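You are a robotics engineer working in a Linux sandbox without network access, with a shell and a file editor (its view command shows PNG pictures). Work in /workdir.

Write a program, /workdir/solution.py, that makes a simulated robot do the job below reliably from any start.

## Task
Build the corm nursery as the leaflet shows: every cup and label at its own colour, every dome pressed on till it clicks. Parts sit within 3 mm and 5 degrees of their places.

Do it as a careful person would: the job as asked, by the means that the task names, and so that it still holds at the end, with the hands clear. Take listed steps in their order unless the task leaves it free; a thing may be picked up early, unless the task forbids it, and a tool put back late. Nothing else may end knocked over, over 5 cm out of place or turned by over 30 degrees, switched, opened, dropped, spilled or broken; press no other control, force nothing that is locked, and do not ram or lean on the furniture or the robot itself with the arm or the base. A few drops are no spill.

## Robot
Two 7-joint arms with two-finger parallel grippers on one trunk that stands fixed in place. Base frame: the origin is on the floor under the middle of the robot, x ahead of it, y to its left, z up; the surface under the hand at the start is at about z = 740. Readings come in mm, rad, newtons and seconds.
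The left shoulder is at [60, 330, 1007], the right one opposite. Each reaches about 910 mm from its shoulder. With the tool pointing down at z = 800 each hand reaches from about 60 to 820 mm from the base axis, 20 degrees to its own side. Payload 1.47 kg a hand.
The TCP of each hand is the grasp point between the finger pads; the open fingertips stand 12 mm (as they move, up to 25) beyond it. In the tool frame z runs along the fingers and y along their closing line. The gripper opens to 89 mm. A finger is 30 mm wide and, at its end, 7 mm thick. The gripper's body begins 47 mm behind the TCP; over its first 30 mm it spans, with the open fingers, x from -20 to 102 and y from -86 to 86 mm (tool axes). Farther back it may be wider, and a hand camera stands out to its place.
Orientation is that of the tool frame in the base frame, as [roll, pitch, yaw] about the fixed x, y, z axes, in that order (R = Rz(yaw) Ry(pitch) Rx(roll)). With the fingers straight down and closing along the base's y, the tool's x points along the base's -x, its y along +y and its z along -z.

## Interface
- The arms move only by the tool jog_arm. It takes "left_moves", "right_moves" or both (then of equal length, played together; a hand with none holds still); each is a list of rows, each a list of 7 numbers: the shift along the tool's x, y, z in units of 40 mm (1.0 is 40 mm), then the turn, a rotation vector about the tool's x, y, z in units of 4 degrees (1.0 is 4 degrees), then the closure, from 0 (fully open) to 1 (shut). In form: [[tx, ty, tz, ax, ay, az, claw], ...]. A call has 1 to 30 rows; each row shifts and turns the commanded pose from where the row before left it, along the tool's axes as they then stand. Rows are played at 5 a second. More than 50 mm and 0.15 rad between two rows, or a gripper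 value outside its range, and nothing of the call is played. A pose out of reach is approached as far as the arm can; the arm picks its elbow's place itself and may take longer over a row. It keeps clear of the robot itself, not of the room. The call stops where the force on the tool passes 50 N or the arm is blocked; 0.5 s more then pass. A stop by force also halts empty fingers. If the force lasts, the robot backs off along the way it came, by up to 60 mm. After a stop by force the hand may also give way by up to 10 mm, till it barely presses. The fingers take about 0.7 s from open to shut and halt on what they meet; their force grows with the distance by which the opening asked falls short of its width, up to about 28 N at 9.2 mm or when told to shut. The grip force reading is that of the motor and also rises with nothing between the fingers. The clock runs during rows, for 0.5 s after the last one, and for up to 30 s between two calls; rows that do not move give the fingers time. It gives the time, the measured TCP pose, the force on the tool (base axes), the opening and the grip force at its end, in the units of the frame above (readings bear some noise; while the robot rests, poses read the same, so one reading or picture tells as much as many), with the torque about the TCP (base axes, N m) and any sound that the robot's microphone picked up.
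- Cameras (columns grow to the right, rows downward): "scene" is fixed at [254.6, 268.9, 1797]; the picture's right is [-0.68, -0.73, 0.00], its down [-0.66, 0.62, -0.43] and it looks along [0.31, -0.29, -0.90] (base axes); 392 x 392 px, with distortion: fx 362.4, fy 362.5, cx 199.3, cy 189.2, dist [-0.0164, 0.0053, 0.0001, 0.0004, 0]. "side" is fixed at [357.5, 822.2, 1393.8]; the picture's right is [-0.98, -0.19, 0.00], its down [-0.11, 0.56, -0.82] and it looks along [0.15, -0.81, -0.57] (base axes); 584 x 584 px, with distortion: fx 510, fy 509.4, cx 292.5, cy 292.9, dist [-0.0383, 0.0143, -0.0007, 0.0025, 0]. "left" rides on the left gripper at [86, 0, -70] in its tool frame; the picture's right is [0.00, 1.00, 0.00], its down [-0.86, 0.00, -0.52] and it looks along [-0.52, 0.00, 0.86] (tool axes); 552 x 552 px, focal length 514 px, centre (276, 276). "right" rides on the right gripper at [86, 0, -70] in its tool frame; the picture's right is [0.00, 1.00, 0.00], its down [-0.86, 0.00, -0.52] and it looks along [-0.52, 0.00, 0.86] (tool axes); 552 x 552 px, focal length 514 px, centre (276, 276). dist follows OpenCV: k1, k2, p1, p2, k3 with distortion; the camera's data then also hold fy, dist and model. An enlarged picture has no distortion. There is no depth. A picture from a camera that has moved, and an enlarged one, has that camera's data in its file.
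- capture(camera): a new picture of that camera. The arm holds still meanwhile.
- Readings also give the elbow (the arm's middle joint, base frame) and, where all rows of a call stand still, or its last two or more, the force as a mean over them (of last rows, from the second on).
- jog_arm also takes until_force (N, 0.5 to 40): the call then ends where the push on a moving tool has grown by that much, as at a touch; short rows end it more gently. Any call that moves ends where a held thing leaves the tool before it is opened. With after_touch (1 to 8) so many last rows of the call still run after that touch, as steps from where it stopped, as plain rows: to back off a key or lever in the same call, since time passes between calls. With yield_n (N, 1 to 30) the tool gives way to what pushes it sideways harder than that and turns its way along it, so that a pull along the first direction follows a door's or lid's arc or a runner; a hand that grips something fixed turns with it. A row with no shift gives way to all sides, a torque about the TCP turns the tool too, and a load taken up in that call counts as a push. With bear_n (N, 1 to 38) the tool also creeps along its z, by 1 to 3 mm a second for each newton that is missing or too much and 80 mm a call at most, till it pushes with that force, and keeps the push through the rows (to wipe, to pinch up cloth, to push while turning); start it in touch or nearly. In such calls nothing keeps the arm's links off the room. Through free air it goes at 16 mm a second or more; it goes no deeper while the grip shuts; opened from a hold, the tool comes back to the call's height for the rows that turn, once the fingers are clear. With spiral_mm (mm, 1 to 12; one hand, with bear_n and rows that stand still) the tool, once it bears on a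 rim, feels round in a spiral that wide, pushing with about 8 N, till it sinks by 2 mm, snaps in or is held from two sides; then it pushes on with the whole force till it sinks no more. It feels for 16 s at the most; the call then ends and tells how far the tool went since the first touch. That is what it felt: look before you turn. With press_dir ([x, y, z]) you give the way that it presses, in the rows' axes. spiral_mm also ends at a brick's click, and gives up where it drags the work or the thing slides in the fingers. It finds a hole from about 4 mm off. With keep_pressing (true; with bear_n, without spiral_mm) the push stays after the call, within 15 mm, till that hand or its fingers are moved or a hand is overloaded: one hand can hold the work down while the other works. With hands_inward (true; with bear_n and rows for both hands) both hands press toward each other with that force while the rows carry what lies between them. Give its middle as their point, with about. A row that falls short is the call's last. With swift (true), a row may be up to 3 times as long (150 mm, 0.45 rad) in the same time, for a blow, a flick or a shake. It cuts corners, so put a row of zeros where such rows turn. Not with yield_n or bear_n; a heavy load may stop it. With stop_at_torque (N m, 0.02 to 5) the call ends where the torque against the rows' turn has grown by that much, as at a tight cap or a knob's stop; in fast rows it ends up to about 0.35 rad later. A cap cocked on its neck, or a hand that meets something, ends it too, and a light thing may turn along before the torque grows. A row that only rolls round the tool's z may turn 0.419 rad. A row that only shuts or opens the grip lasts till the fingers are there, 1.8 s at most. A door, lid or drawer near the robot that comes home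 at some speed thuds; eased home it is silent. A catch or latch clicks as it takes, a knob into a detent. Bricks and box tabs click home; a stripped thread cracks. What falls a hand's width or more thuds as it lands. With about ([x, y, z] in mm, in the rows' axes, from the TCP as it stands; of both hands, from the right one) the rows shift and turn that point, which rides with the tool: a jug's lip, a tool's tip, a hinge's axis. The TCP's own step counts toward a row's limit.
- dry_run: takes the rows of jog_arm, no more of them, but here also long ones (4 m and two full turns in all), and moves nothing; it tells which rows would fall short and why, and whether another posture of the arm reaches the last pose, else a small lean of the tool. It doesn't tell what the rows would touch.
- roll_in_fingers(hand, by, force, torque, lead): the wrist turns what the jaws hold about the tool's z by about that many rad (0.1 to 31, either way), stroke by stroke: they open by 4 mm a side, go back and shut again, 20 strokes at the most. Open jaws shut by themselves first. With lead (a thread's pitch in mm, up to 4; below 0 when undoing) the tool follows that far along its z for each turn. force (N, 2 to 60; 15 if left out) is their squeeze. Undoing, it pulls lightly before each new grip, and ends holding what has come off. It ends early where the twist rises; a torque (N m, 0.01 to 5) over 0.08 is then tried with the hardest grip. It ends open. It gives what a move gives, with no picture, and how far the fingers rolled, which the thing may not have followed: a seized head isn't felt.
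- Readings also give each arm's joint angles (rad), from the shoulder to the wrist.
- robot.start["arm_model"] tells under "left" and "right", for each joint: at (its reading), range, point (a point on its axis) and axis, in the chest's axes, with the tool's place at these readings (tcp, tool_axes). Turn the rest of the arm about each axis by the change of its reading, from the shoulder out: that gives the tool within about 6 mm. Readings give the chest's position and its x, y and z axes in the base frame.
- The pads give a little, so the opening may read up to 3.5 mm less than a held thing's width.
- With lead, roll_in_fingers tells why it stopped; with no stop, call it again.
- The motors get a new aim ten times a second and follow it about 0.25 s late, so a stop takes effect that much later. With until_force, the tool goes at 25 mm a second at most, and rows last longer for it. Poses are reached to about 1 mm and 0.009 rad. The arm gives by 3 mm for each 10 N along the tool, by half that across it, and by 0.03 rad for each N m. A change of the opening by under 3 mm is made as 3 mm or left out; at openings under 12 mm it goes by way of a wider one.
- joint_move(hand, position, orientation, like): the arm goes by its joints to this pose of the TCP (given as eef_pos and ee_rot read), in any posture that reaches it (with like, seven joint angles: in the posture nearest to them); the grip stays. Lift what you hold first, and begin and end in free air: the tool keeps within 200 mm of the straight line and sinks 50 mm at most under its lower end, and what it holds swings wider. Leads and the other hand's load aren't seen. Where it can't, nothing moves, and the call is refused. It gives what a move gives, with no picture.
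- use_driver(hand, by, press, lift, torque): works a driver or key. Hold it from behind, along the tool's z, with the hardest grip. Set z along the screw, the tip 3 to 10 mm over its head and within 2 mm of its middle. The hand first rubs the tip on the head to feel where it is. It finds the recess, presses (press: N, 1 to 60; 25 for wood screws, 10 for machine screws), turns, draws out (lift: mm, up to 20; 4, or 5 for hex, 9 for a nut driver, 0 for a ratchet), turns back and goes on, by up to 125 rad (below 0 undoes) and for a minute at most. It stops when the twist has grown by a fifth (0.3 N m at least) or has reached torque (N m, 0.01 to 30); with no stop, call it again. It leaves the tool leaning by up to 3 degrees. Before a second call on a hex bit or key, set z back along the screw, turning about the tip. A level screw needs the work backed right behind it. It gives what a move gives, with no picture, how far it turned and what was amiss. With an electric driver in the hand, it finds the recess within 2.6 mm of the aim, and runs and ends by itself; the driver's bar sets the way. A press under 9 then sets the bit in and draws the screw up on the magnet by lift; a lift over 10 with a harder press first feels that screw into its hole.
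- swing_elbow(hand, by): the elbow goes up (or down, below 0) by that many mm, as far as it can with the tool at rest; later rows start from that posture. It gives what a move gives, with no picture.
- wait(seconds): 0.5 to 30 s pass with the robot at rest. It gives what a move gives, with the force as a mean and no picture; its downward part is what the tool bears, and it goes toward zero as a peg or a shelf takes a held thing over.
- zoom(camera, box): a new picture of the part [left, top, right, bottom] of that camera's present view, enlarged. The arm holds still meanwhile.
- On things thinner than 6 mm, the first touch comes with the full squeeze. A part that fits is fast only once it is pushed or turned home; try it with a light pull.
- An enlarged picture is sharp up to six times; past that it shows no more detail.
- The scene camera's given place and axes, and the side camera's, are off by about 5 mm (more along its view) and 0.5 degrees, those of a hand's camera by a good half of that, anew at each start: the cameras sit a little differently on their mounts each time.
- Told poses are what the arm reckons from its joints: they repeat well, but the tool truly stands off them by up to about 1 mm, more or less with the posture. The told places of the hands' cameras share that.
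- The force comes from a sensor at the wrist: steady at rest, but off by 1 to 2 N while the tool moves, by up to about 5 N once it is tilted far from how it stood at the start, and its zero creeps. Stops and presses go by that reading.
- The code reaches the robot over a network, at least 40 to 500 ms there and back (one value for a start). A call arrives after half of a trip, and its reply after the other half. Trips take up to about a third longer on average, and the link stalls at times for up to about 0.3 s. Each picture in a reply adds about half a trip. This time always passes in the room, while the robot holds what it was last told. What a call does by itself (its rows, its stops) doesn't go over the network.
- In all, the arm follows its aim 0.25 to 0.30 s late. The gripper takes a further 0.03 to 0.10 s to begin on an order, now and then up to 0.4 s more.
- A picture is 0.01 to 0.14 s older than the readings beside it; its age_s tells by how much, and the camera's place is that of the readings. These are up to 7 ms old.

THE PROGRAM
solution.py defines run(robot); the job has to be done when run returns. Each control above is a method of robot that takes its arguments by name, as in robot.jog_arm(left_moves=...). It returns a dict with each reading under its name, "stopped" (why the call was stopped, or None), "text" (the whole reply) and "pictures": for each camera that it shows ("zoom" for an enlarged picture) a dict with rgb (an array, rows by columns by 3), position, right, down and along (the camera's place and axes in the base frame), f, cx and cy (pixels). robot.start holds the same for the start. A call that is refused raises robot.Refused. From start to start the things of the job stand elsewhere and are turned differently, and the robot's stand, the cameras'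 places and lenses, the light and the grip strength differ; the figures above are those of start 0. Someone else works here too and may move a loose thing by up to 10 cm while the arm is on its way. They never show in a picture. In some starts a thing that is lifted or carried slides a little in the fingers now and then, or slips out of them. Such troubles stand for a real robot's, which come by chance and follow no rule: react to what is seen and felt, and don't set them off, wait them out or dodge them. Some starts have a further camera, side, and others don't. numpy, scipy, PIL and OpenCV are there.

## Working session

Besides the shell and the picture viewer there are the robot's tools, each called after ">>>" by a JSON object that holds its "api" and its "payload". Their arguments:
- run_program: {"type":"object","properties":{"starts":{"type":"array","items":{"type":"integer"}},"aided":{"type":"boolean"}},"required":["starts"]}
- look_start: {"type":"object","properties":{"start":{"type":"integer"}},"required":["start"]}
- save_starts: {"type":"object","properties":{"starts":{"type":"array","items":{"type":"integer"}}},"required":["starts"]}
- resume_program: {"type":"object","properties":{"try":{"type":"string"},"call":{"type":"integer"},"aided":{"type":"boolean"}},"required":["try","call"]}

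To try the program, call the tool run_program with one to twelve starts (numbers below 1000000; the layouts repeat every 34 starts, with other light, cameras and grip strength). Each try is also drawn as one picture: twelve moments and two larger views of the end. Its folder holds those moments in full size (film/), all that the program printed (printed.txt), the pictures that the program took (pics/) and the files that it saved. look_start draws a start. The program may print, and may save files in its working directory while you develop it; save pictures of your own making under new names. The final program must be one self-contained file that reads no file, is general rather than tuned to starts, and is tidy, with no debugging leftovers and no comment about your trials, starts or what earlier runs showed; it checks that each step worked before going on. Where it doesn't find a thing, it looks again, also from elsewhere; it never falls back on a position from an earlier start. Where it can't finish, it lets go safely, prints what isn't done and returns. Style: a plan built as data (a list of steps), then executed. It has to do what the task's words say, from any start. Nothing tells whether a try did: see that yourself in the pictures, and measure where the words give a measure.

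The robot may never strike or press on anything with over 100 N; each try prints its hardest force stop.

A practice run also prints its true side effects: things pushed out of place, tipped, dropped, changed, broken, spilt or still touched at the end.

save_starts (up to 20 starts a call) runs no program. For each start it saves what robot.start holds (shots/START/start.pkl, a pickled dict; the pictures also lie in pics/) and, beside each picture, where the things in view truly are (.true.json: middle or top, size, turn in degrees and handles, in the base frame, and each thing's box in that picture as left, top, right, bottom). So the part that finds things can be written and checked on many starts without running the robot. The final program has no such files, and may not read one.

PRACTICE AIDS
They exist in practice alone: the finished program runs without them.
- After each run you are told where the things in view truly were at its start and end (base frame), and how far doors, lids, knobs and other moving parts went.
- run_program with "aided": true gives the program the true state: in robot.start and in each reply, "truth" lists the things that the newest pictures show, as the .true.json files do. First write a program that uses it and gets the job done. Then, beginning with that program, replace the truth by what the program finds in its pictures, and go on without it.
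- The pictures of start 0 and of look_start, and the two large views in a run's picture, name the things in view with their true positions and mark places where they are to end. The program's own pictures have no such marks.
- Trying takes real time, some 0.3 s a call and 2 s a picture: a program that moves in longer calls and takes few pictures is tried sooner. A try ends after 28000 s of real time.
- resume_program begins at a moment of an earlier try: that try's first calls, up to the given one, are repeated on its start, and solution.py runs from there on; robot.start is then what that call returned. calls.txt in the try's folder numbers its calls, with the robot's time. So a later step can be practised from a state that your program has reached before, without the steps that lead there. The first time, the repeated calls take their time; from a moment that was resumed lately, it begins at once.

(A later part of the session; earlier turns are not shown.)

```bash
cd /workdir && sed -n 1,420p solution.py
```

```text
"""Builds the corm nursery: legs, deck, white cups, purple cups, domes, labels.

Lengths are in mm and angles in degrees. Places are in the robot's base frame.
"""
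from collections import Counter
from dataclasses import dataclass, field, replace
from itertools import islice, product

import cv2
import numpy as np
from scipy.optimize import least_squares
from scipy.spatial.transform import Rotation

TABLE = 740.0
UP = np.array([0.0, 0.0, 1.0])


class Trouble(Exception):
    """A step didn't work; the text tells why."""


def vec(*values):
    return np.array(values, float)


def unit(v):
    return v / np.linalg.norm(v, axis=-1, keepdims=True)


def cross(a, b):
    return vec(a[1] * b[2] - a[2] * b[1], a[2] * b[0] - a[0] * b[2], a[0] * b[1] - a[1] * b[0])


def turn(axis, degrees):
    return Rotation.from_rotvec(np.radians(degrees) * np.asarray(axis, float)).as_matrix()


def heading(v):
    return np.degrees(np.arctan2(v[1], v[0]))


def wrap(degrees, period=360.0):
    return (degrees + period / 2) % period - period / 2


def shares(least):
    """Even steps up to 1, at least so many."""
    count = max(int(np.ceil(least)), 1)
    return np.arange(1, count + 1) / count


def tool_axes(yaw, tilt):
    """Fingers down, the camera toward yaw, the tips swung toward the camera's side by tilt."""
    return turn(UP, yaw) @ turn((0, 1, 0), -tilt) @ np.diag([1.0, -1.0, -1.0])


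@dataclass(eq=False)
class Pose:
    place: np.ndarray
    axes: np.ndarray = field(default_factory=lambda: np.eye(3))

    @property
    def yaw(self):
        return heading(self.axes[:, 0])

    @property
    def lean(self):
        return np.degrees(np.arccos(np.clip(self.axes[2, 2], -1, 1)))

    def point(self, local):
        return self.place + np.asarray(local, float) @ self.axes.T

    def local(self, points):
        return (points - self.place) @ self.axes

    def moved(self, shift):
        return replace(self, place=self.place + shift)

    def drawn_back(self, distance):
        """A tool's pose, moved level and away from its camera's side."""
        return self.moved(turn(UP, self.yaw) @ vec(-distance, 0, 0))

    def carry(self, other):
        """Other, given in this pose's frame, in the outer frame."""
        return replace(other, place=self.point(other.place), axes=self.axes @ other.axes)

    def relate(self, other):
        """Other, given in the outer frame, in this pose's frame."""
        return replace(other, place=self.local(other.place), axes=self.axes.T @ other.axes)

    def inverse(self):
        return Pose(-self.place @ self.axes, self.axes.T)


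# ---------------------------------------------------------------- the arms

FULL_OPENING = 89.0
CAMERA = Pose(vec(86, 0, -70), unit(np.array([[0, 1, 0], [-0.86, 0, -0.52], [-0.52, 0, 0.86]])).T)
ROW_SHIFT, LONGEST_SHIFT, ROW_TURN, MAX_ROWS, REST_ROWS = 32.0, 46.0, 7.5, 28, 2
GIVE, SIDE_GIVE = 0.62, 0.5  # mm that the aim runs ahead of the tool for each newton of push, down and sideways
SPRAWL = 0.23  # mm that the tool creeps away from the shoulder for each newton of downward push


def tip_depth(opening):
    """How far the fingertips stand beyond the TCP."""
    swing = 35.5 - (FULL_OPENING - opening) / 2
    return np.sqrt(55.0 ** 2 - swing ** 2) - 30.0


def aimed_at(point, distance, yaw, tilt):
    """The tool's pose from which its camera has the point in the middle of the picture."""
    axes = tool_axes(yaw, tilt)
    return Pose(point - axes @ CAMERA.point((0, 0, distance)), axes)


class Arm:
    """One arm.

    aim is its commanded pose, tool the measured one and held its load in the tool's frame.
    mate is the other arm; post is the room that the hand takes while it steadies the deck.
    heard counts the sounds that the robot has picked up.
    shortfalls are poses that the arm didn't reach, snags those at which a step went wrong.
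    """

    def __init__(self, robot, side, heard):
        self.robot, self.side, self.sign, self.heard = robot, side, 1 if side == "left" else -1, heard
        model = robot.start["arm_model"][side]
        joints = np.array(model["point"], float)
        hand = np.array(model["tcp"], float) - joints[5]
        along = np.array(model["tool_axes"][2], float)
        self.shoulder = joints[0] + np.array(robot.start["chest position"], float)
        self.upper, self.fore = np.linalg.norm(joints[3] - joints[1]), np.linalg.norm(joints[5] - joints[3])
        self.crook = np.arccos(abs(unit(joints[5] - joints[3]) @ unit(vec(*model["axis"][4]))))
        self.wrist_back = abs(hand @ along)
        self.wrist_aside = np.linalg.norm(hand - (hand @ along) * along)
        self.rest = Pose(vec(520, self.sign * 620, 1110), tool_axes(self.sign * 20, 0))
        self.read(robot.start)
        self.aim, self.claw, self.mount_error, self.idle_force = self.tool, 0.0, np.zeros(6), self.force
        self.stuck, self.shortfalls, self.snags = False, [], []
        self.held, self.hold, self.origin = None, None, None
        self.mate, self.post = None, None

    def read(self, reply):
        self.reply = reply
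        self.tool = Pose(np.array(reply[self.side + "_eef_pos"], float),
                         Rotation.from_euler("xyz", reply[self.side + "_ee_rot"]).as_matrix())
        self.opening, self.force = reply[self.side + "_opening"], vec(*reply[self.side + "_force"])
        self.listen(reply)

    def listen(self, reply):
        for row in reply.get("text", "").splitlines():
            if row.startswith("heard"):
                self.heard.update(row.replace(",", " ").split()[1:])

    @property
    def load(self):
        """The held thing, where it is now."""
        return self.tool.carry(self.held)

    @property
    def held_tilt(self):
        """The tool's tilt at which its load is upright."""
        along = self.held.axes[:, 2]
        return wrap(np.degrees(np.arctan2(along[0], -along[2])) - 45) + 45

    @property
    def push(self):
        """The force on the tool, beyond what it read in free air."""
        return self.force - self.idle_force

    @property
    def wound_up(self):
        """Whether the shoulder's or the wrist's joints have turned against each other, or the wrist may flip."""
        joints = self.reply[self.side + "_joint angles"]
        turned = max(abs(joints[n]) for n in (0, 2, 4))
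        return self.stuck or (turned > 2.6 if self.held else turned > 2.1 or joints[5] < 0.1)

    def grips(self, width):
        return abs(self.opening - width) < min(3.5, width / 2)

    def bearing(self, place):
        return heading(place - self.shoulder)

    def twist(self, pose):
        """The camera's side, counted from the way the arm points; the wrist can't pass 180."""
        return wrap(pose.yaw - self.bearing(pose.place))

    def posture(self, pose):
        """With the elbow up: the wrist's place from the shoulder, and its roll, bend and twist in rad."""
        along = pose.axes[:, 2]
        flange = pose.place - self.wrist_back * along - self.shoulder
        forearm = outward = unit(flange * (1, 1, 0))
        for _ in range(3):
            level = vec(-outward[1], outward[0], 0)
            hinge = unit(cross(forearm, along) + 1e-6 * level)
            hinge *= np.sign(hinge @ level)
            aside = cross(along, hinge)
            wrist = flange - self.wrist_aside * aside
            span, outward = np.linalg.norm(wrist), unit(wrist * (1, 1, 0))
            corner = np.arccos(np.clip((span ** 2 + self.fore ** 2 - self.upper ** 2) / (2 * span * self.fore), -1, 1))
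            slope = np.arcsin(wrist[2] / span) - corner - self.crook
            forearm = np.cos(slope) * outward + np.sin(slope) * UP
        roll, twist = np.arccos(np.clip([hinge @ level, aside @ pose.axes[:, 0]], -1, 1))
        return wrist, roll, np.arctan2(forearm @ aside, forearm @ along), twist

    def strain(self, pose, spare=12.0):
        """How awkward the pose is for the arm; infinite where it is out of reach or the wrist may flip."""
        wrist, roll, bend, twist = self.posture(pose)
        span = np.linalg.norm(wrist)
        if not (215 if bend > 0.2 else 290) < span < self.upper + self.fore - spare or np.hypot(*wrist[:2]) < 120:
            return np.inf
        if np.linalg.norm(self.shoulder + wrist - self.mate.shoulder) < 275:
            return np.inf
        if roll > (1.4 if bend > 0.2 else 0.4) or twist > 2.7 or abs(self.twist(pose)) > 155:
            return np.inf
        return (twist / 2.0) ** 4 + (roll / 1.15) ** 4 + (0.3 / max(bend, 0.17)) ** 2 + (240 / span) ** 8

    def reaches(self, pose, spare=12.0):
        return self.strain(pose, spare) < np.inf

    def within_reach(self, pose):
        """The pose, drawn toward the shoulder as far as need be."""
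        inward = unit((self.shoulder - pose.place) * (1, 1, 0))
        for _ in range(60):
            if np.linalg.norm(self.posture(pose)[0]) <= self.upper + self.fore - 8.0:
                break
            pose = pose.moved(4.0 * inward)
        return pose

    def path(self, start, goal, step=ROW_SHIFT):
        """Poses a row apart up to goal; the wrist turns the way in which it is free."""
        spin = self.twist(goal) - self.twist(start) + wrap(self.bearing(goal.place) - self.bearing(start.place))
        swing = Rotation.from_matrix(start.axes.T @ turn(UP, -spin) @ goal.axes).as_rotvec()
        angle = abs(spin) + np.degrees(np.linalg.norm(swing))
        poses = [self.within_reach(Pose(
            start.place + share * (goal.place - start.place),
            turn(UP, share * spin) @ start.axes @ Rotation.from_rotvec(share * swing).as_matrix()))
            for share in shares(max(np.linalg.norm(goal.place - start.place) / step, angle / ROW_TURN))]
        return [pose.moved((1 - share) * (before.place - pose.place)) for before, pose in zip([start, *poses], poses)
                for share in shares(np.linalg.norm(pose.place - before.place) / LONGEST_SHIFT)]

    def jog(self, poses, **options):
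        """Plays the poses as rows of one call; tells whether the call was stopped."""
        rows = []
        for before, pose in zip([self.aim, *poses], poses):
            step = before.relate(pose)
            swing = np.degrees(Rotation.from_matrix(step.axes).as_rotvec())
            rows.append([*(step.place / 40.0).tolist(), *(swing / 4.0).tolist(), self.claw])
        self.read(self.robot.jog_arm(**{self.side + "_moves": rows}, **options))
        stopped = bool(self.reply["stopped"])
        self.aim = replace(poses[-1], place=self.tool.place) if stopped else poses[-1]
        return stopped

    def play(self, poses):
        """Plays the poses, in as many calls as it takes, and comes to rest at the last."""
        poses = poses + poses[-1:] * REST_ROWS
        for part in np.array_split(np.arange(len(poses)), np.ceil(len(poses) / MAX_ROWS)):
            if self.jog([poses[i] for i in part]):
                self.aim, self.stuck = self.tool, True
                raise Trouble(f"the {self.side} arm was stopped: {self.reply['stopped']}")

    def move(self, *goals):
        """Goes through free air by way of the goals, with a halt at each so that no corner is cut."""
        poses = [self.aim]
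        for goal in goals:
            if np.linalg.norm(goal.place - poses[-1].place) > 0.01 or goal is goals[-1]:
                poses += poses[-1:] * REST_ROWS * (len(poses) > 1) + self.path(poses[-1], goal)
        self.play(poses[1:])
        if np.linalg.norm(self.tool.place - self.aim.place) > 2.0:
            self.aim = replace(self.aim, place=self.tool.place)
            self.play(self.path(self.aim, poses[-1]))
        shift = self.tool.place - self.aim.place
        swing = Rotation.from_matrix(self.aim.axes.T @ self.tool.axes).as_rotvec()
        if np.linalg.norm(shift) > 6.0 or np.degrees(np.linalg.norm(swing)) > 3.0:
            self.aim, self.stuck = self.tool, True
            self.shortfalls.append(poses[-1])
            raise Trouble(f"the {self.side} arm fell short")
        self.aim = Pose(self.aim.place + 0.4 * shift, self.aim.axes @ Rotation.from_rotvec(0.4 * swing).as_matrix())
        self.idle_force = self.force

    def take_posture(self, pose):
        """Goes by the joints to a pose in free air, with the elbow up; tells whether the robot found a way."""
        bearing, twist = self.sign * np.radians([self.bearing(pose.place), self.twist(pose)])
        try:
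            self.read(self.robot.joint_move(
                hand=self.side, position=pose.place.tolist(), like=[-float(bearing), 0.3, 0, 1.5, 0, 1.2, float(twist)],
                orientation=Rotation.from_matrix(pose.axes).as_euler("xyz").tolist()))
        except self.robot.Refused:
            return False
        self.aim, self.stuck = self.tool, False
        if self.reply["stopped"]:
            raise Trouble(f"the {self.side} arm was stopped: {self.reply['stopped']}")
        return True

    def lower(self, distance, step, force):
        """Goes straight down, step by step; tells whether it met something on the way."""
        poses = self.path(self.aim, self.aim.moved(-UP * distance), step)
        return any(self.jog(poses[i:i + MAX_ROWS], until_force=force) for i in range(0, len(poses), MAX_ROWS))

    def press(self, force, rows, shift=np.zeros(3), **options):
        """Bears down with the force for so many rows, over which the hand goes sideways by the shift."""
        poses = [self.aim.moved(shift * (n + 1) / rows) for n in range(rows)]
        if not self.jog(poses, bear_n=force, press_dir=(-UP @ self.aim.axes).tolist(), **options):
            height = self.tool.place[2] - GIVE * max(self.force[2], 0)
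            self.aim = replace(self.aim, place=vec(*self.aim.place[:2], height))

    def lean(self, push, step=1.0):
        """Slowly brings the downward push near this one, and lets no sideways push build up."""
        outward = unit((self.tool.place - self.shoulder) * (1, 1, 0))
        shift = (self.push[2] - push) * (GIVE * UP + SPRAWL * outward) + SIDE_GIVE * self.push * (1, 1, 0)
        self.play(self.path(self.aim, self.aim.moved(shift), step))

    def ease_off(self):
        """Takes the push off bit by bit, so that the fingertips drag nothing along, and lifts them away."""
        for _ in range(10):
            if self.push[2] > 0.4:
                self.lean(0.55 * self.push[2] - 0.9, 0.12 + 0.03 * self.push[2])
        self.lean(self.push[2] - 1.5, 0.2)
        self.play(self.path(self.aim, self.aim.moved(UP * 3), 0.5))

    def set_opening(self, opening):
        self.claw = float(np.clip(1 - opening / FULL_OPENING, 0, 1))
        self.jog([self.aim] * 3)

    def look(self):
        reply = self.robot.capture(camera=self.side)
        self.listen(reply)
        hand = Fingers(self.tool.place, self.tool.axes, opening=self.opening)
        return View(reply["pictures"][self.side], hand, self.mount_error)

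# ---------------------------------------------------------------- the parts' shapes
# A shape is a list of solids and marks. Its origin is the middle of the part's foot.


def circle(centre, radius, gap):
    count = max(12, int(2 * np.pi * radius / gap))
    a = np.arange(count) * 2 * np.pi / count
    return (centre + radius * np.c_[np.cos(a), np.sin(a), 0 * a]), np.c_[-np.sin(a), np.cos(a), 0 * a]


def line(start, end, gap):
    count = max(3, int(np.linalg.norm(end - start) / gap))
    share = (np.arange(count)[:, None] + 1.0) / (count + 1)
    return start + share * (end - start), np.tile(unit(end - start), (count, 1))


def box_points(low, high, gap):
    steps = [np.linspace(a, b, int(np.ceil((b - a) / gap)) + 1) for a, b in zip(low, high)]
    points = np.stack(np.meshgrid(*steps), -1).reshape(-1, 3)
    return points[((points == low) | (points == high)).any(1)]


class Lathe:
    """A solid of revolution from (radius, height) corners; rims names those that show as circles."""

    def __init__(self, corners, rims, at=(0, 0, 0), opaque=True):
        self.corners, self.rims, self.at, self.opaque = np.array(corners, float), rims, vec(*at), opaque

    def skin(self):
        return np.vstack([circle(self.at + UP * height, radius, 6.0)[0] for radius, height in self.corners])

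    def edges(self, eye, gap):
        found = [circle(self.at + UP * self.corners[i, 1], self.corners[i, 0], gap) for i in self.rims]
        eye = eye - self.at
        slopes = np.diff(self.corners, axis=0)
        for i in set(range(1, len(slopes))) - set(self.rims):
            points, tangents = circle(UP * self.corners[i, 1], self.corners[i, 0], gap)
            outward, height = (np.cross(tangents, UP) * (eye - points)).sum(1), eye[2] - self.corners[i, 1]
            below, above = (dz * outward - dr * height > 0 for dr, dz in slopes[i - 1:i + 1])
            found.append((self.at + points[below != above], tangents[below != above]))
        for (r0, z0), (r1, z1) in zip(self.corners, self.corners[1:]):
            if z1 - z0 < 2.0:
                continue
            cosine = (r0 + (r1 - r0) / (z1 - z0) * (eye[2] - z0)) / max(np.hypot(*eye[:2]), 1e-6)
            for sign in (-1, 1) if abs(cosine) < 0.9 else ():
                a = np.arctan2(eye[1], eye[0]) + sign * np.arccos(cosine)
                out = vec(np.cos(a), np.sin(a), 0)
                found.append(line(self.at + r0 * out + z0 * UP, self.at + r1 * out + z1 * UP, gap))
        return found

    def hides(self, points, eye):
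        hidden = np.zeros(len(points), bool)
        if not self.opaque:
            return hidden
        start, way = points - self.at, unit(eye - points)
        radii, heights = self.corners.T
        middle = UP * heights.mean() - start
        nearest = (middle * way).sum(1)
        size = np.hypot(radii.max(), np.abs(heights - heights.mean()).max())
        near = np.flatnonzero(np.linalg.norm(middle - nearest[:, None] * way, axis=1) < size)
        steps = np.maximum(nearest[near, None] - size, 0.6) + np.linspace(0, 2 * size, 50)
        probe = start[near, None] + steps[..., None] * way[near, None]
        radius = np.interp(probe[..., 2], heights + 1e-6 * np.arange(len(heights)), radii, left=0, right=0)
        hidden[near] = (np.hypot(probe[..., 0], probe[..., 1]) < radius - 0.15).any(1)
        return hidden


class Block:
    """A box between two corners."""

    def __init__(self, low, high, shows=True):
        self.low, self.high, self.shows = np.minimum(vec(*low), high), np.maximum(vec(*low), high), shows

    def skin(self):
        return box_points(self.low, self.high, 14.0)

    def edges(self, eye, gap):
        found = []
        for axis in range(3) if self.shows else ():
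            for first, second in ((0, 0), (0, 1), (1, 0), (1, 1)):
                start = np.where(np.roll([0, first, second], axis), self.high, self.low)
                end = start.copy()
                end[axis] = self.high[axis]
                found.append(line(start, end, gap))
        return found

    def hides(self, points, eye):
        way = eye - points + 1e-9
        a, b = (self.low + 0.05 - points) / way, (self.high - 0.05 - points) / way
        enter, leave = np.minimum(a, b).max(1), np.maximum(a, b).min(1)
```

```bash
cd /workdir && sed -n 1085,1560p solution.py
```

```text
    sides: tuple         # of the part on which the camera may be
    release: float       # by which the fingers open to let it go
    centre: float = 0.0  # of the grip, along the part's x
    gap: float = 18.0    # by which the fingers are open as they come down
    aside: float = 0.0   # by which the pads are off the part's middle

    def pose(self, side, tilt):
        """The tool's pose in the part's frame."""
        axes, slant = tool_axes(side, tilt), np.sin(np.radians(tilt))
        tips = vec(self.centre, 0, self.low) + turn(UP, side) @ vec(9 * slant + self.aside, 0, 15 * abs(slant))
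        return Pose(tips - tip_depth(self.width) * axes[:, 2], axes)


ALL_ROUND = tuple(range(0, 360, 10))
FITTING_HOLDS = {
    "leg": Hold(16, 13, ALL_ROUND, 14),
    "deck": Hold(20, 8, (90, 270), 16, HANDLE),
    "cup": Hold(50, 29.5, ALL_ROUND, 8),
    "dome": Hold(16, 44, ALL_ROUND, 18),
    CAPPED: Hold(16, CUP_STEP + 44, ALL_ROUND, 18),
    "label": Hold(3, 58, (0, 180), 14),
}
RIGHTING_HOLDS = {
    "leg": [Hold(16, low, ALL_ROUND, 14) for low in (3, 11)],
    "cup": [Hold(50, low, ALL_ROUND, 14) for low in (20, 28)],
    "dome": [Hold(48, low, ALL_ROUND, 16) for low in (-4, 3, 12)],
    CAPPED: [Hold(50, low, ALL_ROUND, 14) for low in (24, 36)] + [FITTING_HOLDS[CAPPED]],
    "label": [Hold(44, low, (90, 270), 10) for low in (42, 50, 58)] + [Hold(3, 50, (0, 180), 14)],
}
PRESSING_GAP = 4.0  # between the fingertips and a dome's knob before they press
PRESSING_HOLDS = {tilt: Hold(0, KNOB_TOP + PRESSING_GAP, ALL_ROUND, 0, aside=11.0 * bool(tilt))
                  for tilt in (0, 8, 14, 20, 26)}
# For a kind of part and a width between the pads: the stretch of the part's axis on which it is that wide.
GRIP_STRETCH = {("leg", 16): (6, 25), ("cup", 50): (31, 37), ("dome", 48): (6, 21), ("label", 44): (56, 72),
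                ("label", 3): (56, 72), (CAPPED, 50): (31, 62), (CAPPED, 16): (87, 94)}
FITTING_TILTS, RIGHTING_TILTS = (0, 8, 14, 20, 26, 32, 40), tuple(range(-60, 181, 10))
DECK_EDGES = ((123, 0, 0), (-123, 0, 180), (-95, 58, 90), (-95, -58, -90))  # x, y and the way off the deck
HAND_GAP = 22  # kept between the two hands
TIPPING_LEAN = {"leg": 10, "deck": 10, "cup": 20, "dome": 25, CAPPED: 14}


def shifting_holds(part):
    """Holds, each with its tilts and its extra cost, for a part that is only to be moved or stood up."""
    if part.lean > 45 and part.kind in RIGHTING_HOLDS:
        return [(replace(hold, gap=gap), RIGHTING_TILTS, cost)
                for hold in RIGHTING_HOLDS[part.kind] for gap, cost in ((18, 0), (8, 3))]
    return [(replace(FITTING_HOLDS[part.kind], gap=gap, aside=aside), (-20, -10, *FITTING_TILTS), cost)
            for gap, aside, cost in ((18, 0, 0), (8, 0, 3), (8, -9, 5), (8, 9, 5))]


def hand_points(*openings, fineness=1):
    """Points on the hand's skin in the tool's frame, with the fingers at each of the openings."""
    boxes = [((-25, -50, -60), (25, 50, -47), 17), ((-40, -50, -150), (40, 50, -75), 25),
             ((75, -15, -98), (108, 15, -65), 15), ((-57, -20, -118), (-40, 20, -80), 20),
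             ((-55, -55, -260), (55, 55, -150), 37)]
    for opening in openings:
        y, tip = opening / 2, tip_depth(opening)
        finger = [((-15, y, tip - 40), (15, y + 7, tip), 8),
                  ((-10, y + 7, tip - 38), (10, y + 14, tip - 9), 10),
                  ((-10, y + 7, tip - 52), (10, y + 19, tip - 38), 14),
                  ((-8, y + 19, tip - 66), (8, y + 30, tip - 53), 16),
                  ((-8, y + 30, tip - 85), (8, y + 42, tip - 66), 19)]
        boxes += finger + [((a[0], -b[1], a[2]), (b[0], -a[1], b[2]), gap) for a, b, gap in finger]
    return np.vstack([box_points(low, high, gap / fineness) for low, high, gap in boxes])


def wrist_points(arm, pose):
    """Points under the wrist's knuckle, where the hand lies so flat that it hangs low."""
    if pose.lean > 135:
        return np.zeros((0, 3))
    return arm.shoulder + arm.posture(pose)[0] + box_points((-60, -60, -60), (60, 60, -60), 20)


class Relief:
    """A map of heights, to tell how far points lie under them."""

    def __init__(self, heights):
        self.maps = {0: heights.astype(np.float32)}

    @classmethod
    def of_things(cls, things):
        heights = np.full(MAP_SHAPE, TABLE)
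        for thing in things:
            for cloud in corners(thing):
                cells = np.round(16 * (cloud[:, 1::-1] - MAP_CORNER[::-1]) / MAP_CELL).astype(np.int32)
                inside = cv2.fillConvexPoly(np.zeros(MAP_SHAPE, np.uint8), cv2.convexHull(cells), 1, shift=4) > 0
                heights[inside] = np.maximum(heights[inside], cloud[:, 2].max())
        return cls(heights)

    @classmethod
    def of_clutter(cls, cells):
        """Unknown things are taken to be the taller the wider they are."""
        inward = MAP_CELL * cv2.distanceTransform(cells, cv2.DIST_L2, 3)
        return cls(TABLE + np.minimum(np.minimum(8 * inward, 60 + 2 * inward), 260))

    @classmethod
    def of_shut_hand(cls, tool):
        heights, points = np.zeros(MAP_SHAPE), tool.point(hand_points(0, fineness=3))
        np.maximum.at(heights, map_cells(points), points[:, 2])
        return cls(heights)

    def widened(self, margin):
        if margin not in self.maps:
            self.maps[margin] = cv2.dilate(self.maps[0], (np.hypot(*stencil(margin)) <= margin + 0.5).astype(np.uint8))
        return self.maps[margin]

    def overlap(self, points, margin):
        """How far the points must rise to clear all that lies within the margin of them."""
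        return float((self.widened(margin)[map_cells(points)] - points[:, 2]).max())


def crowding(points, post):
    """The cost of having a hand's points so near the room that the other hand takes."""
    if post.overlap(points, HAND_GAP) > -8.0:
        return np.inf
    return np.clip(post.overlap(points, 2 * HAND_GAP) + 40, 0, 80) / 12


def pose_cost(arm, pose, points, relief, clutter):
    """How awkward it is to bring the hand straight down to this pose; infinite where it can't be done."""
    points = np.vstack([pose.point(points), wrist_points(arm, pose)])
    if pose.lean < 100 or relief.overlap(points, 0) > -1.0:
        return np.inf
    strain = max(arm.strain(pose), arm.strain(pose.moved(UP * 90), 6.0))
    if strain == np.inf:
        return np.inf
    tight = sum(cost * (relief.overlap(points, margin) > -1.0) for margin, cost in ((2, 20), (4, 6), (8, 2), (14, 0.7)))
    crowded = sum(cost * np.clip(clutter.overlap(points, margin) / 20, 0, 3)
                  for margin, cost in ((0, 10), (12, 3), (26, 1)))
    crowded += crowding(points, arm.mate.post) if arm.mate.post else 0.0
    snagged = sum(20 * (apart(pose, bad) < reach and np.trace(pose.axes.T @ bad.axes) > 2.5)
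                  for poses, reach in ((arm.snags, 30), (arm.shortfalls, 120)) for bad in poses)
    return tight + crowded + snagged + strain + (wrap(pose.yaw) / 120) ** 2


def steadying_poses(deck):
    """Poses that bring the shut fingertips onto a free part of the deck's edge, with the hand leaning away from it."""
    for (x, y, outward), aside, lean, side in product(DECK_EDGES, range(-60, 61, 20), (30, 40, 50, 60), (-90, 90)):
        frame = turn(UP, deck.yaw + outward + aside) @ turn((0, 1, 0), lean)
        yield Pose(deck.point((x, y, DECK_PLATE)) + frame @ vec(-7, 0, tip_depth(0)), frame @ tool_axes(side, 0))


def bite(pose, thing, hold):
    """How far within the pads' rim the fingers take a lying part's axis."""
    x, _, z = pose.local(thing.point(np.outer(np.linspace(*GRIP_STRETCH[thing.kind, hold.width], 9), UP))).T
    by_edges = thing.kind == "label" and hold.width > 6
    return np.minimum(15 - np.abs(x), tip_depth(hold.width) - z).max() + 4.0 * by_edges


def best_grip(arm, thing, hold, tilt, gap, relief, clutter):
    """The cost and the tool's pose, in the thing's frame, of the best way to have the hand on it at this tilt."""
    points, best = hand_points(hold.width, hold.width + gap), (np.inf, None)
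    for side in hold.sides:
        pose, cost = thing.carry(hold.pose(side, tilt)), 0.0
        if abs(pose.axes[2, 1]) > 0.6:
            continue
        if thing.lean > 45 and thing.kind in RIGHTING_HOLDS:
            pose = pose.moved(UP * max(relief.overlap(pose.point(points), 0) + 1.2, 0.0))
            depth = bite(pose, thing, hold)
            cost = max(8 - depth, 0) if depth > 3 else np.inf
        cost += pose_cost(arm, pose, points, relief, clutter) + 10 * abs(pose.axes[2, 1])
        if cost < best[0]:
            best = cost, thing.relate(pose)
    return best


# ---------------------------------------------------------------- the plan

DECK_FOOT = BASE_FLOOR + LEG_SHOULDER
CUP_FOOT = DECK_FOOT + DECK_PLATE - CUP_FLANGE
DOME_FOOT = CUP_FOOT + CUP_STEP


@dataclass(frozen=True)
class Seating:
    """How a kind of part goes into its seat."""
    entry: float   # how far over the seat it first meets the nursery
    slack: float   # how much too high the hand may end, as the part may have slid in the fingers
    pushes: tuple  # in N, tried one after the other


SEATING = {"leg": Seating(14, 4.5, (10, 12, 15)), "deck": Seating(9, 2.5, (8, 12, 15)), "cup": Seating(27, 6, (5, 8)),
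           "dome": Seating(8, 4.5, (5, 8)), CAPPED: Seating(27, 6, (5, 8)), "label": Seating(22, 9, (6, 10))}


@dataclass(frozen=True)
class Step:
    """One entry of the plan; a part's seat is given in the frame of the nursery's base."""
    name: str
    action: str
    kind: str = None
    seat: tuple = None
    colour: str = None


def build_plan():
    rings = [(f"{colour} cup {n}", colour, x, y) for colour, row in RINGS.items() for n, (x, y) in enumerate(row, 1)]
    return [
        Step("measure the cameras and find the parts", "prepare"),
        *[Step(f"leg {n} on its peg", "fit", "leg", (x, y, BASE_FLOOR)) for n, (x, y) in enumerate(PEGS, 1)],
        Step("deck on the legs", "fit", "deck", (0, 0, DECK_FOOT)),
        *[Step(f"{cup} in its ring", "fit", "cup", (x, y, CUP_FOOT), colour) for cup, colour, x, y in rings],
        *[Step(f"dome on {cup}", "fit", "dome", (x, y, DOME_FOOT)) for cup, _, x, y in rings],
        *[Step(f"dome on {cup} pressed till it clicks", "press_home", None, (x, y, DOME_FOOT))
          for cup, _, x, y in rings],
        Step("no dome loose", "press_loose"),
        *[Step(f"{colour} label in its socket", "fit", "label", (x, y, DECK_FOOT + DECK_PLATE), colour)
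          for colour, (x, y) in SOCKETS.items()],
        Step("look over the finished nursery", "sign_off"),
    ]


# ---------------------------------------------------------------- the table, and getting about over it

SURVEY_SPOTS = ((470, 330, 21), (720, 330, 30), (710, 50, 30), (470, 50, 21))
SURVEY_HEIGHT, FREE_AIR = 1250.0, 1020.0
CLOSE_UPS = ((-75, 12), (0, 36), (75, 12), (0, 0))


class Table:
    """Knows what stands where, and moves the arms between the things."""

    def __init__(self, robot, plan):
        self.plan, self.done, self.heard, self.clicked = plan, [], Counter(), set()
        self.arms = [Arm(robot, side, self.heard) for side in ("left", "right")]
        self.arms[0].mate, self.arms[1].mate = self.arms[::-1]
        self.views, self.backdrops, self.tints = [], None, {}
        self.base, self.stand, self.loose = None, None, []
        self.doubted, self.last_mishap = None, Pose(np.zeros(3))
        self.clutter = Relief(np.full(MAP_SHAPE, TABLE))

    def seat(self, step):
        return self.base.carry(Thing(vec(*step.seat), kind=step.kind, colour=step.colour))

    def fitted(self, but=None):
        return [self.seat(step) for step in self.done if step.kind and step.seat != but]

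    def things(self, but=None):
        return [thing for thing in (self.base, self.stand, *self.loose, *self.fitted()) if thing not in (None, but)]

    def neighbours(self, part):
        return [thing for thing in self.things(but=part) if apart(thing, part) < 130 or thing.kind == "deck"]

    def wanted(self):
        return Counter((step.kind, step.colour) for step in self.plan if step.kind and step not in self.done)

    def park(self, arm):
        if not arm.post and np.linalg.norm(arm.tool.place - arm.rest.place) > 20:
            self.travel(arm, arm.rest)

    def use(self, arm, helped=False):
        """Frees the arm and takes the other out of the way; if helped, the other may go on steadying the deck."""
        for helper in self.arms:
            if helper.post and (helper is arm or not helped):
                self.park(helper.mate)
                helper.post, helper.claw = None, 1.0
                helper.ease_off()
                helper.move(helper.aim.moved(UP * 70))
        for other in self.arms:
            if other is not arm:
                self.park(other)

    def swing(self, arm, goal):
        """Lifts the hand into free air and brings it over the goal by the joints, which unwinds the arm."""
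        level = max(FREE_AIR, arm.aim.place[2] + self.rise_needed(arm, [arm.aim], 40) + 70)
        over = arm.within_reach(goal.moved(UP * max(FREE_AIR - goal.place[2], 0)))
        for stop in (arm.aim.moved(UP * max(level - arm.aim.place[2], 0)), arm.rest):
            try:
                arm.move(stop)
            except Trouble:
                if self.rise_needed(arm, [arm.tool], 40) > -55:
                    raise
            if arm.take_posture(over) or arm.take_posture(arm.rest):
                return
        arm.stuck = False

    def rise_needed(self, arm, poses, margin):
        """How far the poses must rise for the hand and its load to pass over everything."""
        load = [arm.held.skin] if arm.held else []
        points = np.vstack([hand_points(arm.opening, FULL_OPENING * (1 - arm.claw)), *load])
        points = np.vstack([cloud for pose in poses for cloud in (pose.point(points), wrist_points(arm, pose))])
        return max(Relief.of_things(self.things()).overlap(points, margin), self.clutter.overlap(points, 0) - margin,
                   arm.mate.post.overlap(points, HAND_GAP) if arm.mate.post else -np.inf)

    def travel(self, arm, goal):
        """Goes up, across and down to the goal; the hand is held upright where it can't cross tilted."""
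        if arm.wound_up or not arm.held and max(arm.aim.place[2], goal.place[2]) > FREE_AIR + 50:
            self.swing(arm, goal)
        start = arm.aim
        stops = [pose.moved(UP * (min(start.place[2], goal.place[2]) - pose.place[2])) for pose in (start, goal)]
        if not all(arm.reaches(pose.moved(UP * 60), 0.0) for pose in arm.path(*stops)):
            stops[1:1] = [arm.within_reach(Pose(pose.place, tool_axes(pose.yaw, 0)))
                          for pose in stops if pose.lean < 150]
        route = [pose for pair in zip(stops, stops[1:]) for pose in arm.path(*pair, step=12.0)]
        level = stops[0].place[2] + max(self.rise_needed(arm, [stops[0], *route], 22) + 18, 0)
        arm.move(*[pose.moved(UP * max(level - pose.place[2], 0)) for pose in (start, *stops[1:-1], goal)], goal)

    def hover(self, arm, pose, least):
        """Travels to where the hand stands clear above the pose, and takes a picture there."""
        self.travel(arm, arm.within_reach(pose.moved(UP * max(least, self.rise_needed(arm, [pose], 22) + 14))))
        view = arm.look()
        sort_colours(view, self.tints[arm])
        return view

    def back_off(self, arm):
        lift = max(self.rise_needed(arm, [arm.tool], 10) + 14, 35)
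        arm.move(arm.aim.moved(UP * (arm.tool.place[2] + lift - arm.aim.place[2])))

    def close_ups(self, point, distance, arm=None):
        """Pictures of the point from several sides."""
        arm = arm or self.arms[int(point[1] < 0)]
        self.use(arm)
        arm.claw, views = 0.0, []
        for side, tilt in CLOSE_UPS:
            poses = (aimed_at(point, distance, arm.bearing(point) + side * 0.97 ** abs(n), tilt + 3 * n)
                     for n in sorted(range(-10, 20), key=abs))
            views += [self.hover(arm, pose, 0) for pose in [pose for pose in poses if arm.strain(pose) < 3][:1]]
        if len(views) < 2:
            raise Trouble("the camera can't be brought over the place")
        return views

    def scan(self):
        """Takes pictures of the whole table from above."""
        self.views = []
        for arm in self.arms:
            self.use(arm)
            arm.claw, views = 0.0, []
            for x, y, tilt in SURVEY_SPOTS:
                self.travel(arm, aimed_at(vec(x, arm.sign * y, SURVEY_HEIGHT), 0, 0, tilt))
                views.append(arm.look())
            self.tints[arm] = wood_tint(views)
            for view in views:
                sort_colours(view, self.tints[arm])
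            self.views += views

    def measure_mounts(self):
        deck, count = find_deck(self.views, TABLE + DECK_PLATE), len(SURVEY_SPOTS)
        for arm, views in ((self.arms[1], self.views[count:]), (self.arms[0], self.views[:count])):
            arm.mount_error = measure_mount(self.close_ups(deck.place, 290, arm), deck)
            for view in views:
                view.set_mount(arm.mount_error)

    def find_nursery(self):
        """Finds the base, by the deck once that is on."""
        if self.wanted()["deck", None]:
            base = max((confirm(self.views, guess, 5, 3) for guess in (find_green_plate(self.views, "base"), self.base)
                        if guess), key=lambda base: base.match)
            turned = self.base and abs(wrap(base.yaw - self.base.yaw)) > 90
            return replace(base, axes=turn(UP, 180 * bool(turned)) @ base.axes)
        on_deck = [self.base.relate(part) for part in self.fitted() if part.kind in ("cup", "label")]
        decks = [confirm(self.views, replace(guess.moved(UP * DECK_FOOT), kind="deck"), 8, 3,
                         others=[guess.carry(part) for part in on_deck])
                 for guess in (self.base, find_deck(self.views, TABLE + DECK_FOOT + DECK_PLATE))]
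        return replace(max(decks, key=lambda deck: deck.match).moved(-UP * DECK_FOOT), kind="base")

    def take_stock(self):
        """Finds the nursery and all that stands upright on the table in the pictures of the last scan."""
        views, wanted, base = self.views, self.wanted(), self.find_nursery()
        stand = confirm(views, find_green_plate(views, "stand"), 2, 4)
        if min(base.match, stand.match) < 0.25:
            raise Trouble("the nursery's base or the labels' stand wasn't found")
        self.base, self.stand, self.loose = base, stand, []
        if wanted["deck", None]:
            deck = confirm(views, find_deck(views, TABLE + BASE_FLOOR), 6, 3)
            self.loose = [deck] if deck.match > 0.7 else []
        if not (self.clicked and any(kind == "cup" for kind, _ in wanted)):
            self.loose += find_round_parts(views, wanted, self.things())
        self.loose += find_labels(views, self.stand, [colour for colour in SOCKETS if wanted["label", colour]])
        if self.doubted:
            self.loose = [part for part in self.loose
                          if part.sort != self.doubted.sort or apart(part, self.doubted) > 6]
        self.backdrops = self.backdrops or [find_backdrop(view, self.things()) for view in views]
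        self.clutter = Relief.of_clutter(find_clutter(views, self.things()))

    def hints(self, views, backdrops, kind, colour):
        """Where the patch of a part that isn't accounted for may be, likeliest first."""
        things = self.things()
        if kind == "deck":
            decks = [find_deck(views, TABLE + height).moved(UP * height) for height in (4, 16, 28, 40)]
            return sorted(decks, key=lambda deck: -deck.match)[:1]
        evidence = [patch_evidence(view, things, kind, colour) * (1 - mask)[..., None]
                    for view, mask in zip(views, backdrops)]
        relief = Relief.of_things(things)
        floor, ceiling = np.minimum(relief.widened(0), TABLE + DECK_FOOT + DECK_PLATE), relief.widened(30) + 60
        hints = [Thing(place, kind=kind, colour=colour, match=mark)
                 for mark, place in find_patches(views, evidence, kind, floor, ceiling)]
        return sorted(hints, key=lambda hint: -hint.match * (1 + (apart(hint, self.last_mishap) < 160)))

    def missing(self):
        """The sorts of the parts that are wanted but haven't been found."""
        return list(self.wanted() - Counter(sort for part in self.loose for sort in part.made_of))

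    def search(self, kind, colour):
        """Looks closely, from several sides, wherever a missing part may lie, and then at its open seats."""
        forms = [kind, CAPPED] if kind == "cup" and self.clicked else [kind]
        seats = [self.seat(step).moved(UP * PATCH[kind][0]) for step in self.plan
                 if (step.kind, step.colour) == (kind, colour) and step not in self.done]
        for hint in self.hints(self.views, self.backdrops, kind, colour)[:4] + seats[:2]:
            views = self.close_ups(hint.place, 320 if kind == "deck" else 230)
            nearer = [near for near in self.hints(views, [1 - view.free for view in views], kind, colour)
                      if apart(near, hint) < 40]
            part = max((find_pose(views, replace((nearer or [hint])[0], kind=form), self.neighbours(hint))
                        for form in forms), key=lambda fit: fit.match)
            known = any(old.kind in forms and coincide(old, part) for old in self.things())
            if part.match > 0.48 and not known and (kind, part.colour) in self.missing():
                self.loose.append(part)
                self.clutter = Relief.of_clutter(find_clutter(self.views, self.things()))
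                return
        raise Trouble(f"a {kind} wasn't found")

    def seated(self, views, step):
        """The step's part as it best fits the pictures of its seat."""
        seat = self.seat(step)
        others = [thing for thing in (self.base, *self.fitted(but=step.seat)) if apart(thing, seat) < 160]
        return settle(views, sweep(views, seat, (2, 2, 0, 0, 0, 0), others), (2, 2, 2, 3, 3, 0), others)

    def holds(self, views, step):
        """Whether the pictures show the step's part in its seat."""
        fit = self.seated(views, step)
        alike = step.kind != "dome" or max(likeness(view, fit) for view in views) > 0.3
        return alike and fit.match > 0.4 and np.linalg.norm(fit.place - self.seat(step).place) < 3.0 and fit.lean < 4.0

    def measure_nursery(self, views, others=()):
        """Finds the nursery again, close to where it was."""
        fitted = self.fitted()
        deck = next((part for part in fitted if part.kind == "deck"), None)
        guess = deck or replace(self.base, kind="frame" if len(fitted) == len(PEGS) else "base")
        hiding = [replace(part, kind="dull dome") if part.kind == "dome" else part
                  for part in fitted if part is not deck and guess.kind != "frame"]
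        fit = locate(views, guess, 6, 2 if deck or len(views) > 1 else 0, [*others, *hiding])
        if fit.match < 0.42:
            raise Trouble("the nursery isn't where it was")
        base = fit.carry(guess.relate(self.base))
        self.base = replace(base, place=vec(*base.place[:2], TABLE), axes=turn(UP, base.yaw))

    def adopt(self, views):
        """Ticks off the cups, domes and labels that are missed on the table, but have come to rest in their seats."""
        for step in (step for step in self.plan if step.kind in ("cup", "dome", "label")):
            if step not in self.done and (step.kind, step.colour) in self.missing():
                seat, forms = self.seat(step), (CAPPED, "cup") if step.kind == "cup" else (step.kind,)
                if (any(self.holds(views, replace(step, kind=form)) for form in forms)
                        and step.colour in (None, colour_of(views, seat, self.neighbours(seat)))):
                    self.done.append(step)

    def loose_deck(self):
        return [part for part in self.loose if part.kind == "deck"]

    def covered(self, step):
        """Whether the step's part is a leg under the loose deck or a cup under its dome."""
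        if step.kind == "leg":
            return any(covers(deck, self.seat(step), 25) for deck in self.loose_deck())
        return step.kind == "cup" and any(top.kind == "dome" and top.seat[:2] == step.seat[:2] for top in self.done)

    def inspect(self):
        """Squares the list of the steps done with what sits in the seats, and gives those that have come undone."""
        has_deck = not self.wanted()["deck", None]
        steps = [step for step in self.done if step.kind and (step.kind == "leg") != has_deck]
        if not steps:
            return []
        views = self.close_ups(self.base.place + UP * DECK_FOOT, 330)
        self.measure_nursery(views, self.loose_deck())
        for step in sorted(steps, key=self.plan.index, reverse=True):
            if not (self.covered(step) or self.holds(views, step)
                    or self.holds(self.close_ups(self.seat(step).place + UP * 30, 220), step)):
                self.done.remove(step)
        if has_deck:
            self.adopt(views)
        return [step for step in steps if step not in self.done]

    def find_all(self):
        """Accounts for every part, in the pictures of the last scan or in closer ones."""
        self.take_stock()
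        if ("deck", None) in self.missing():
            self.search("deck", None)
        self.inspect()
        while self.missing():
```

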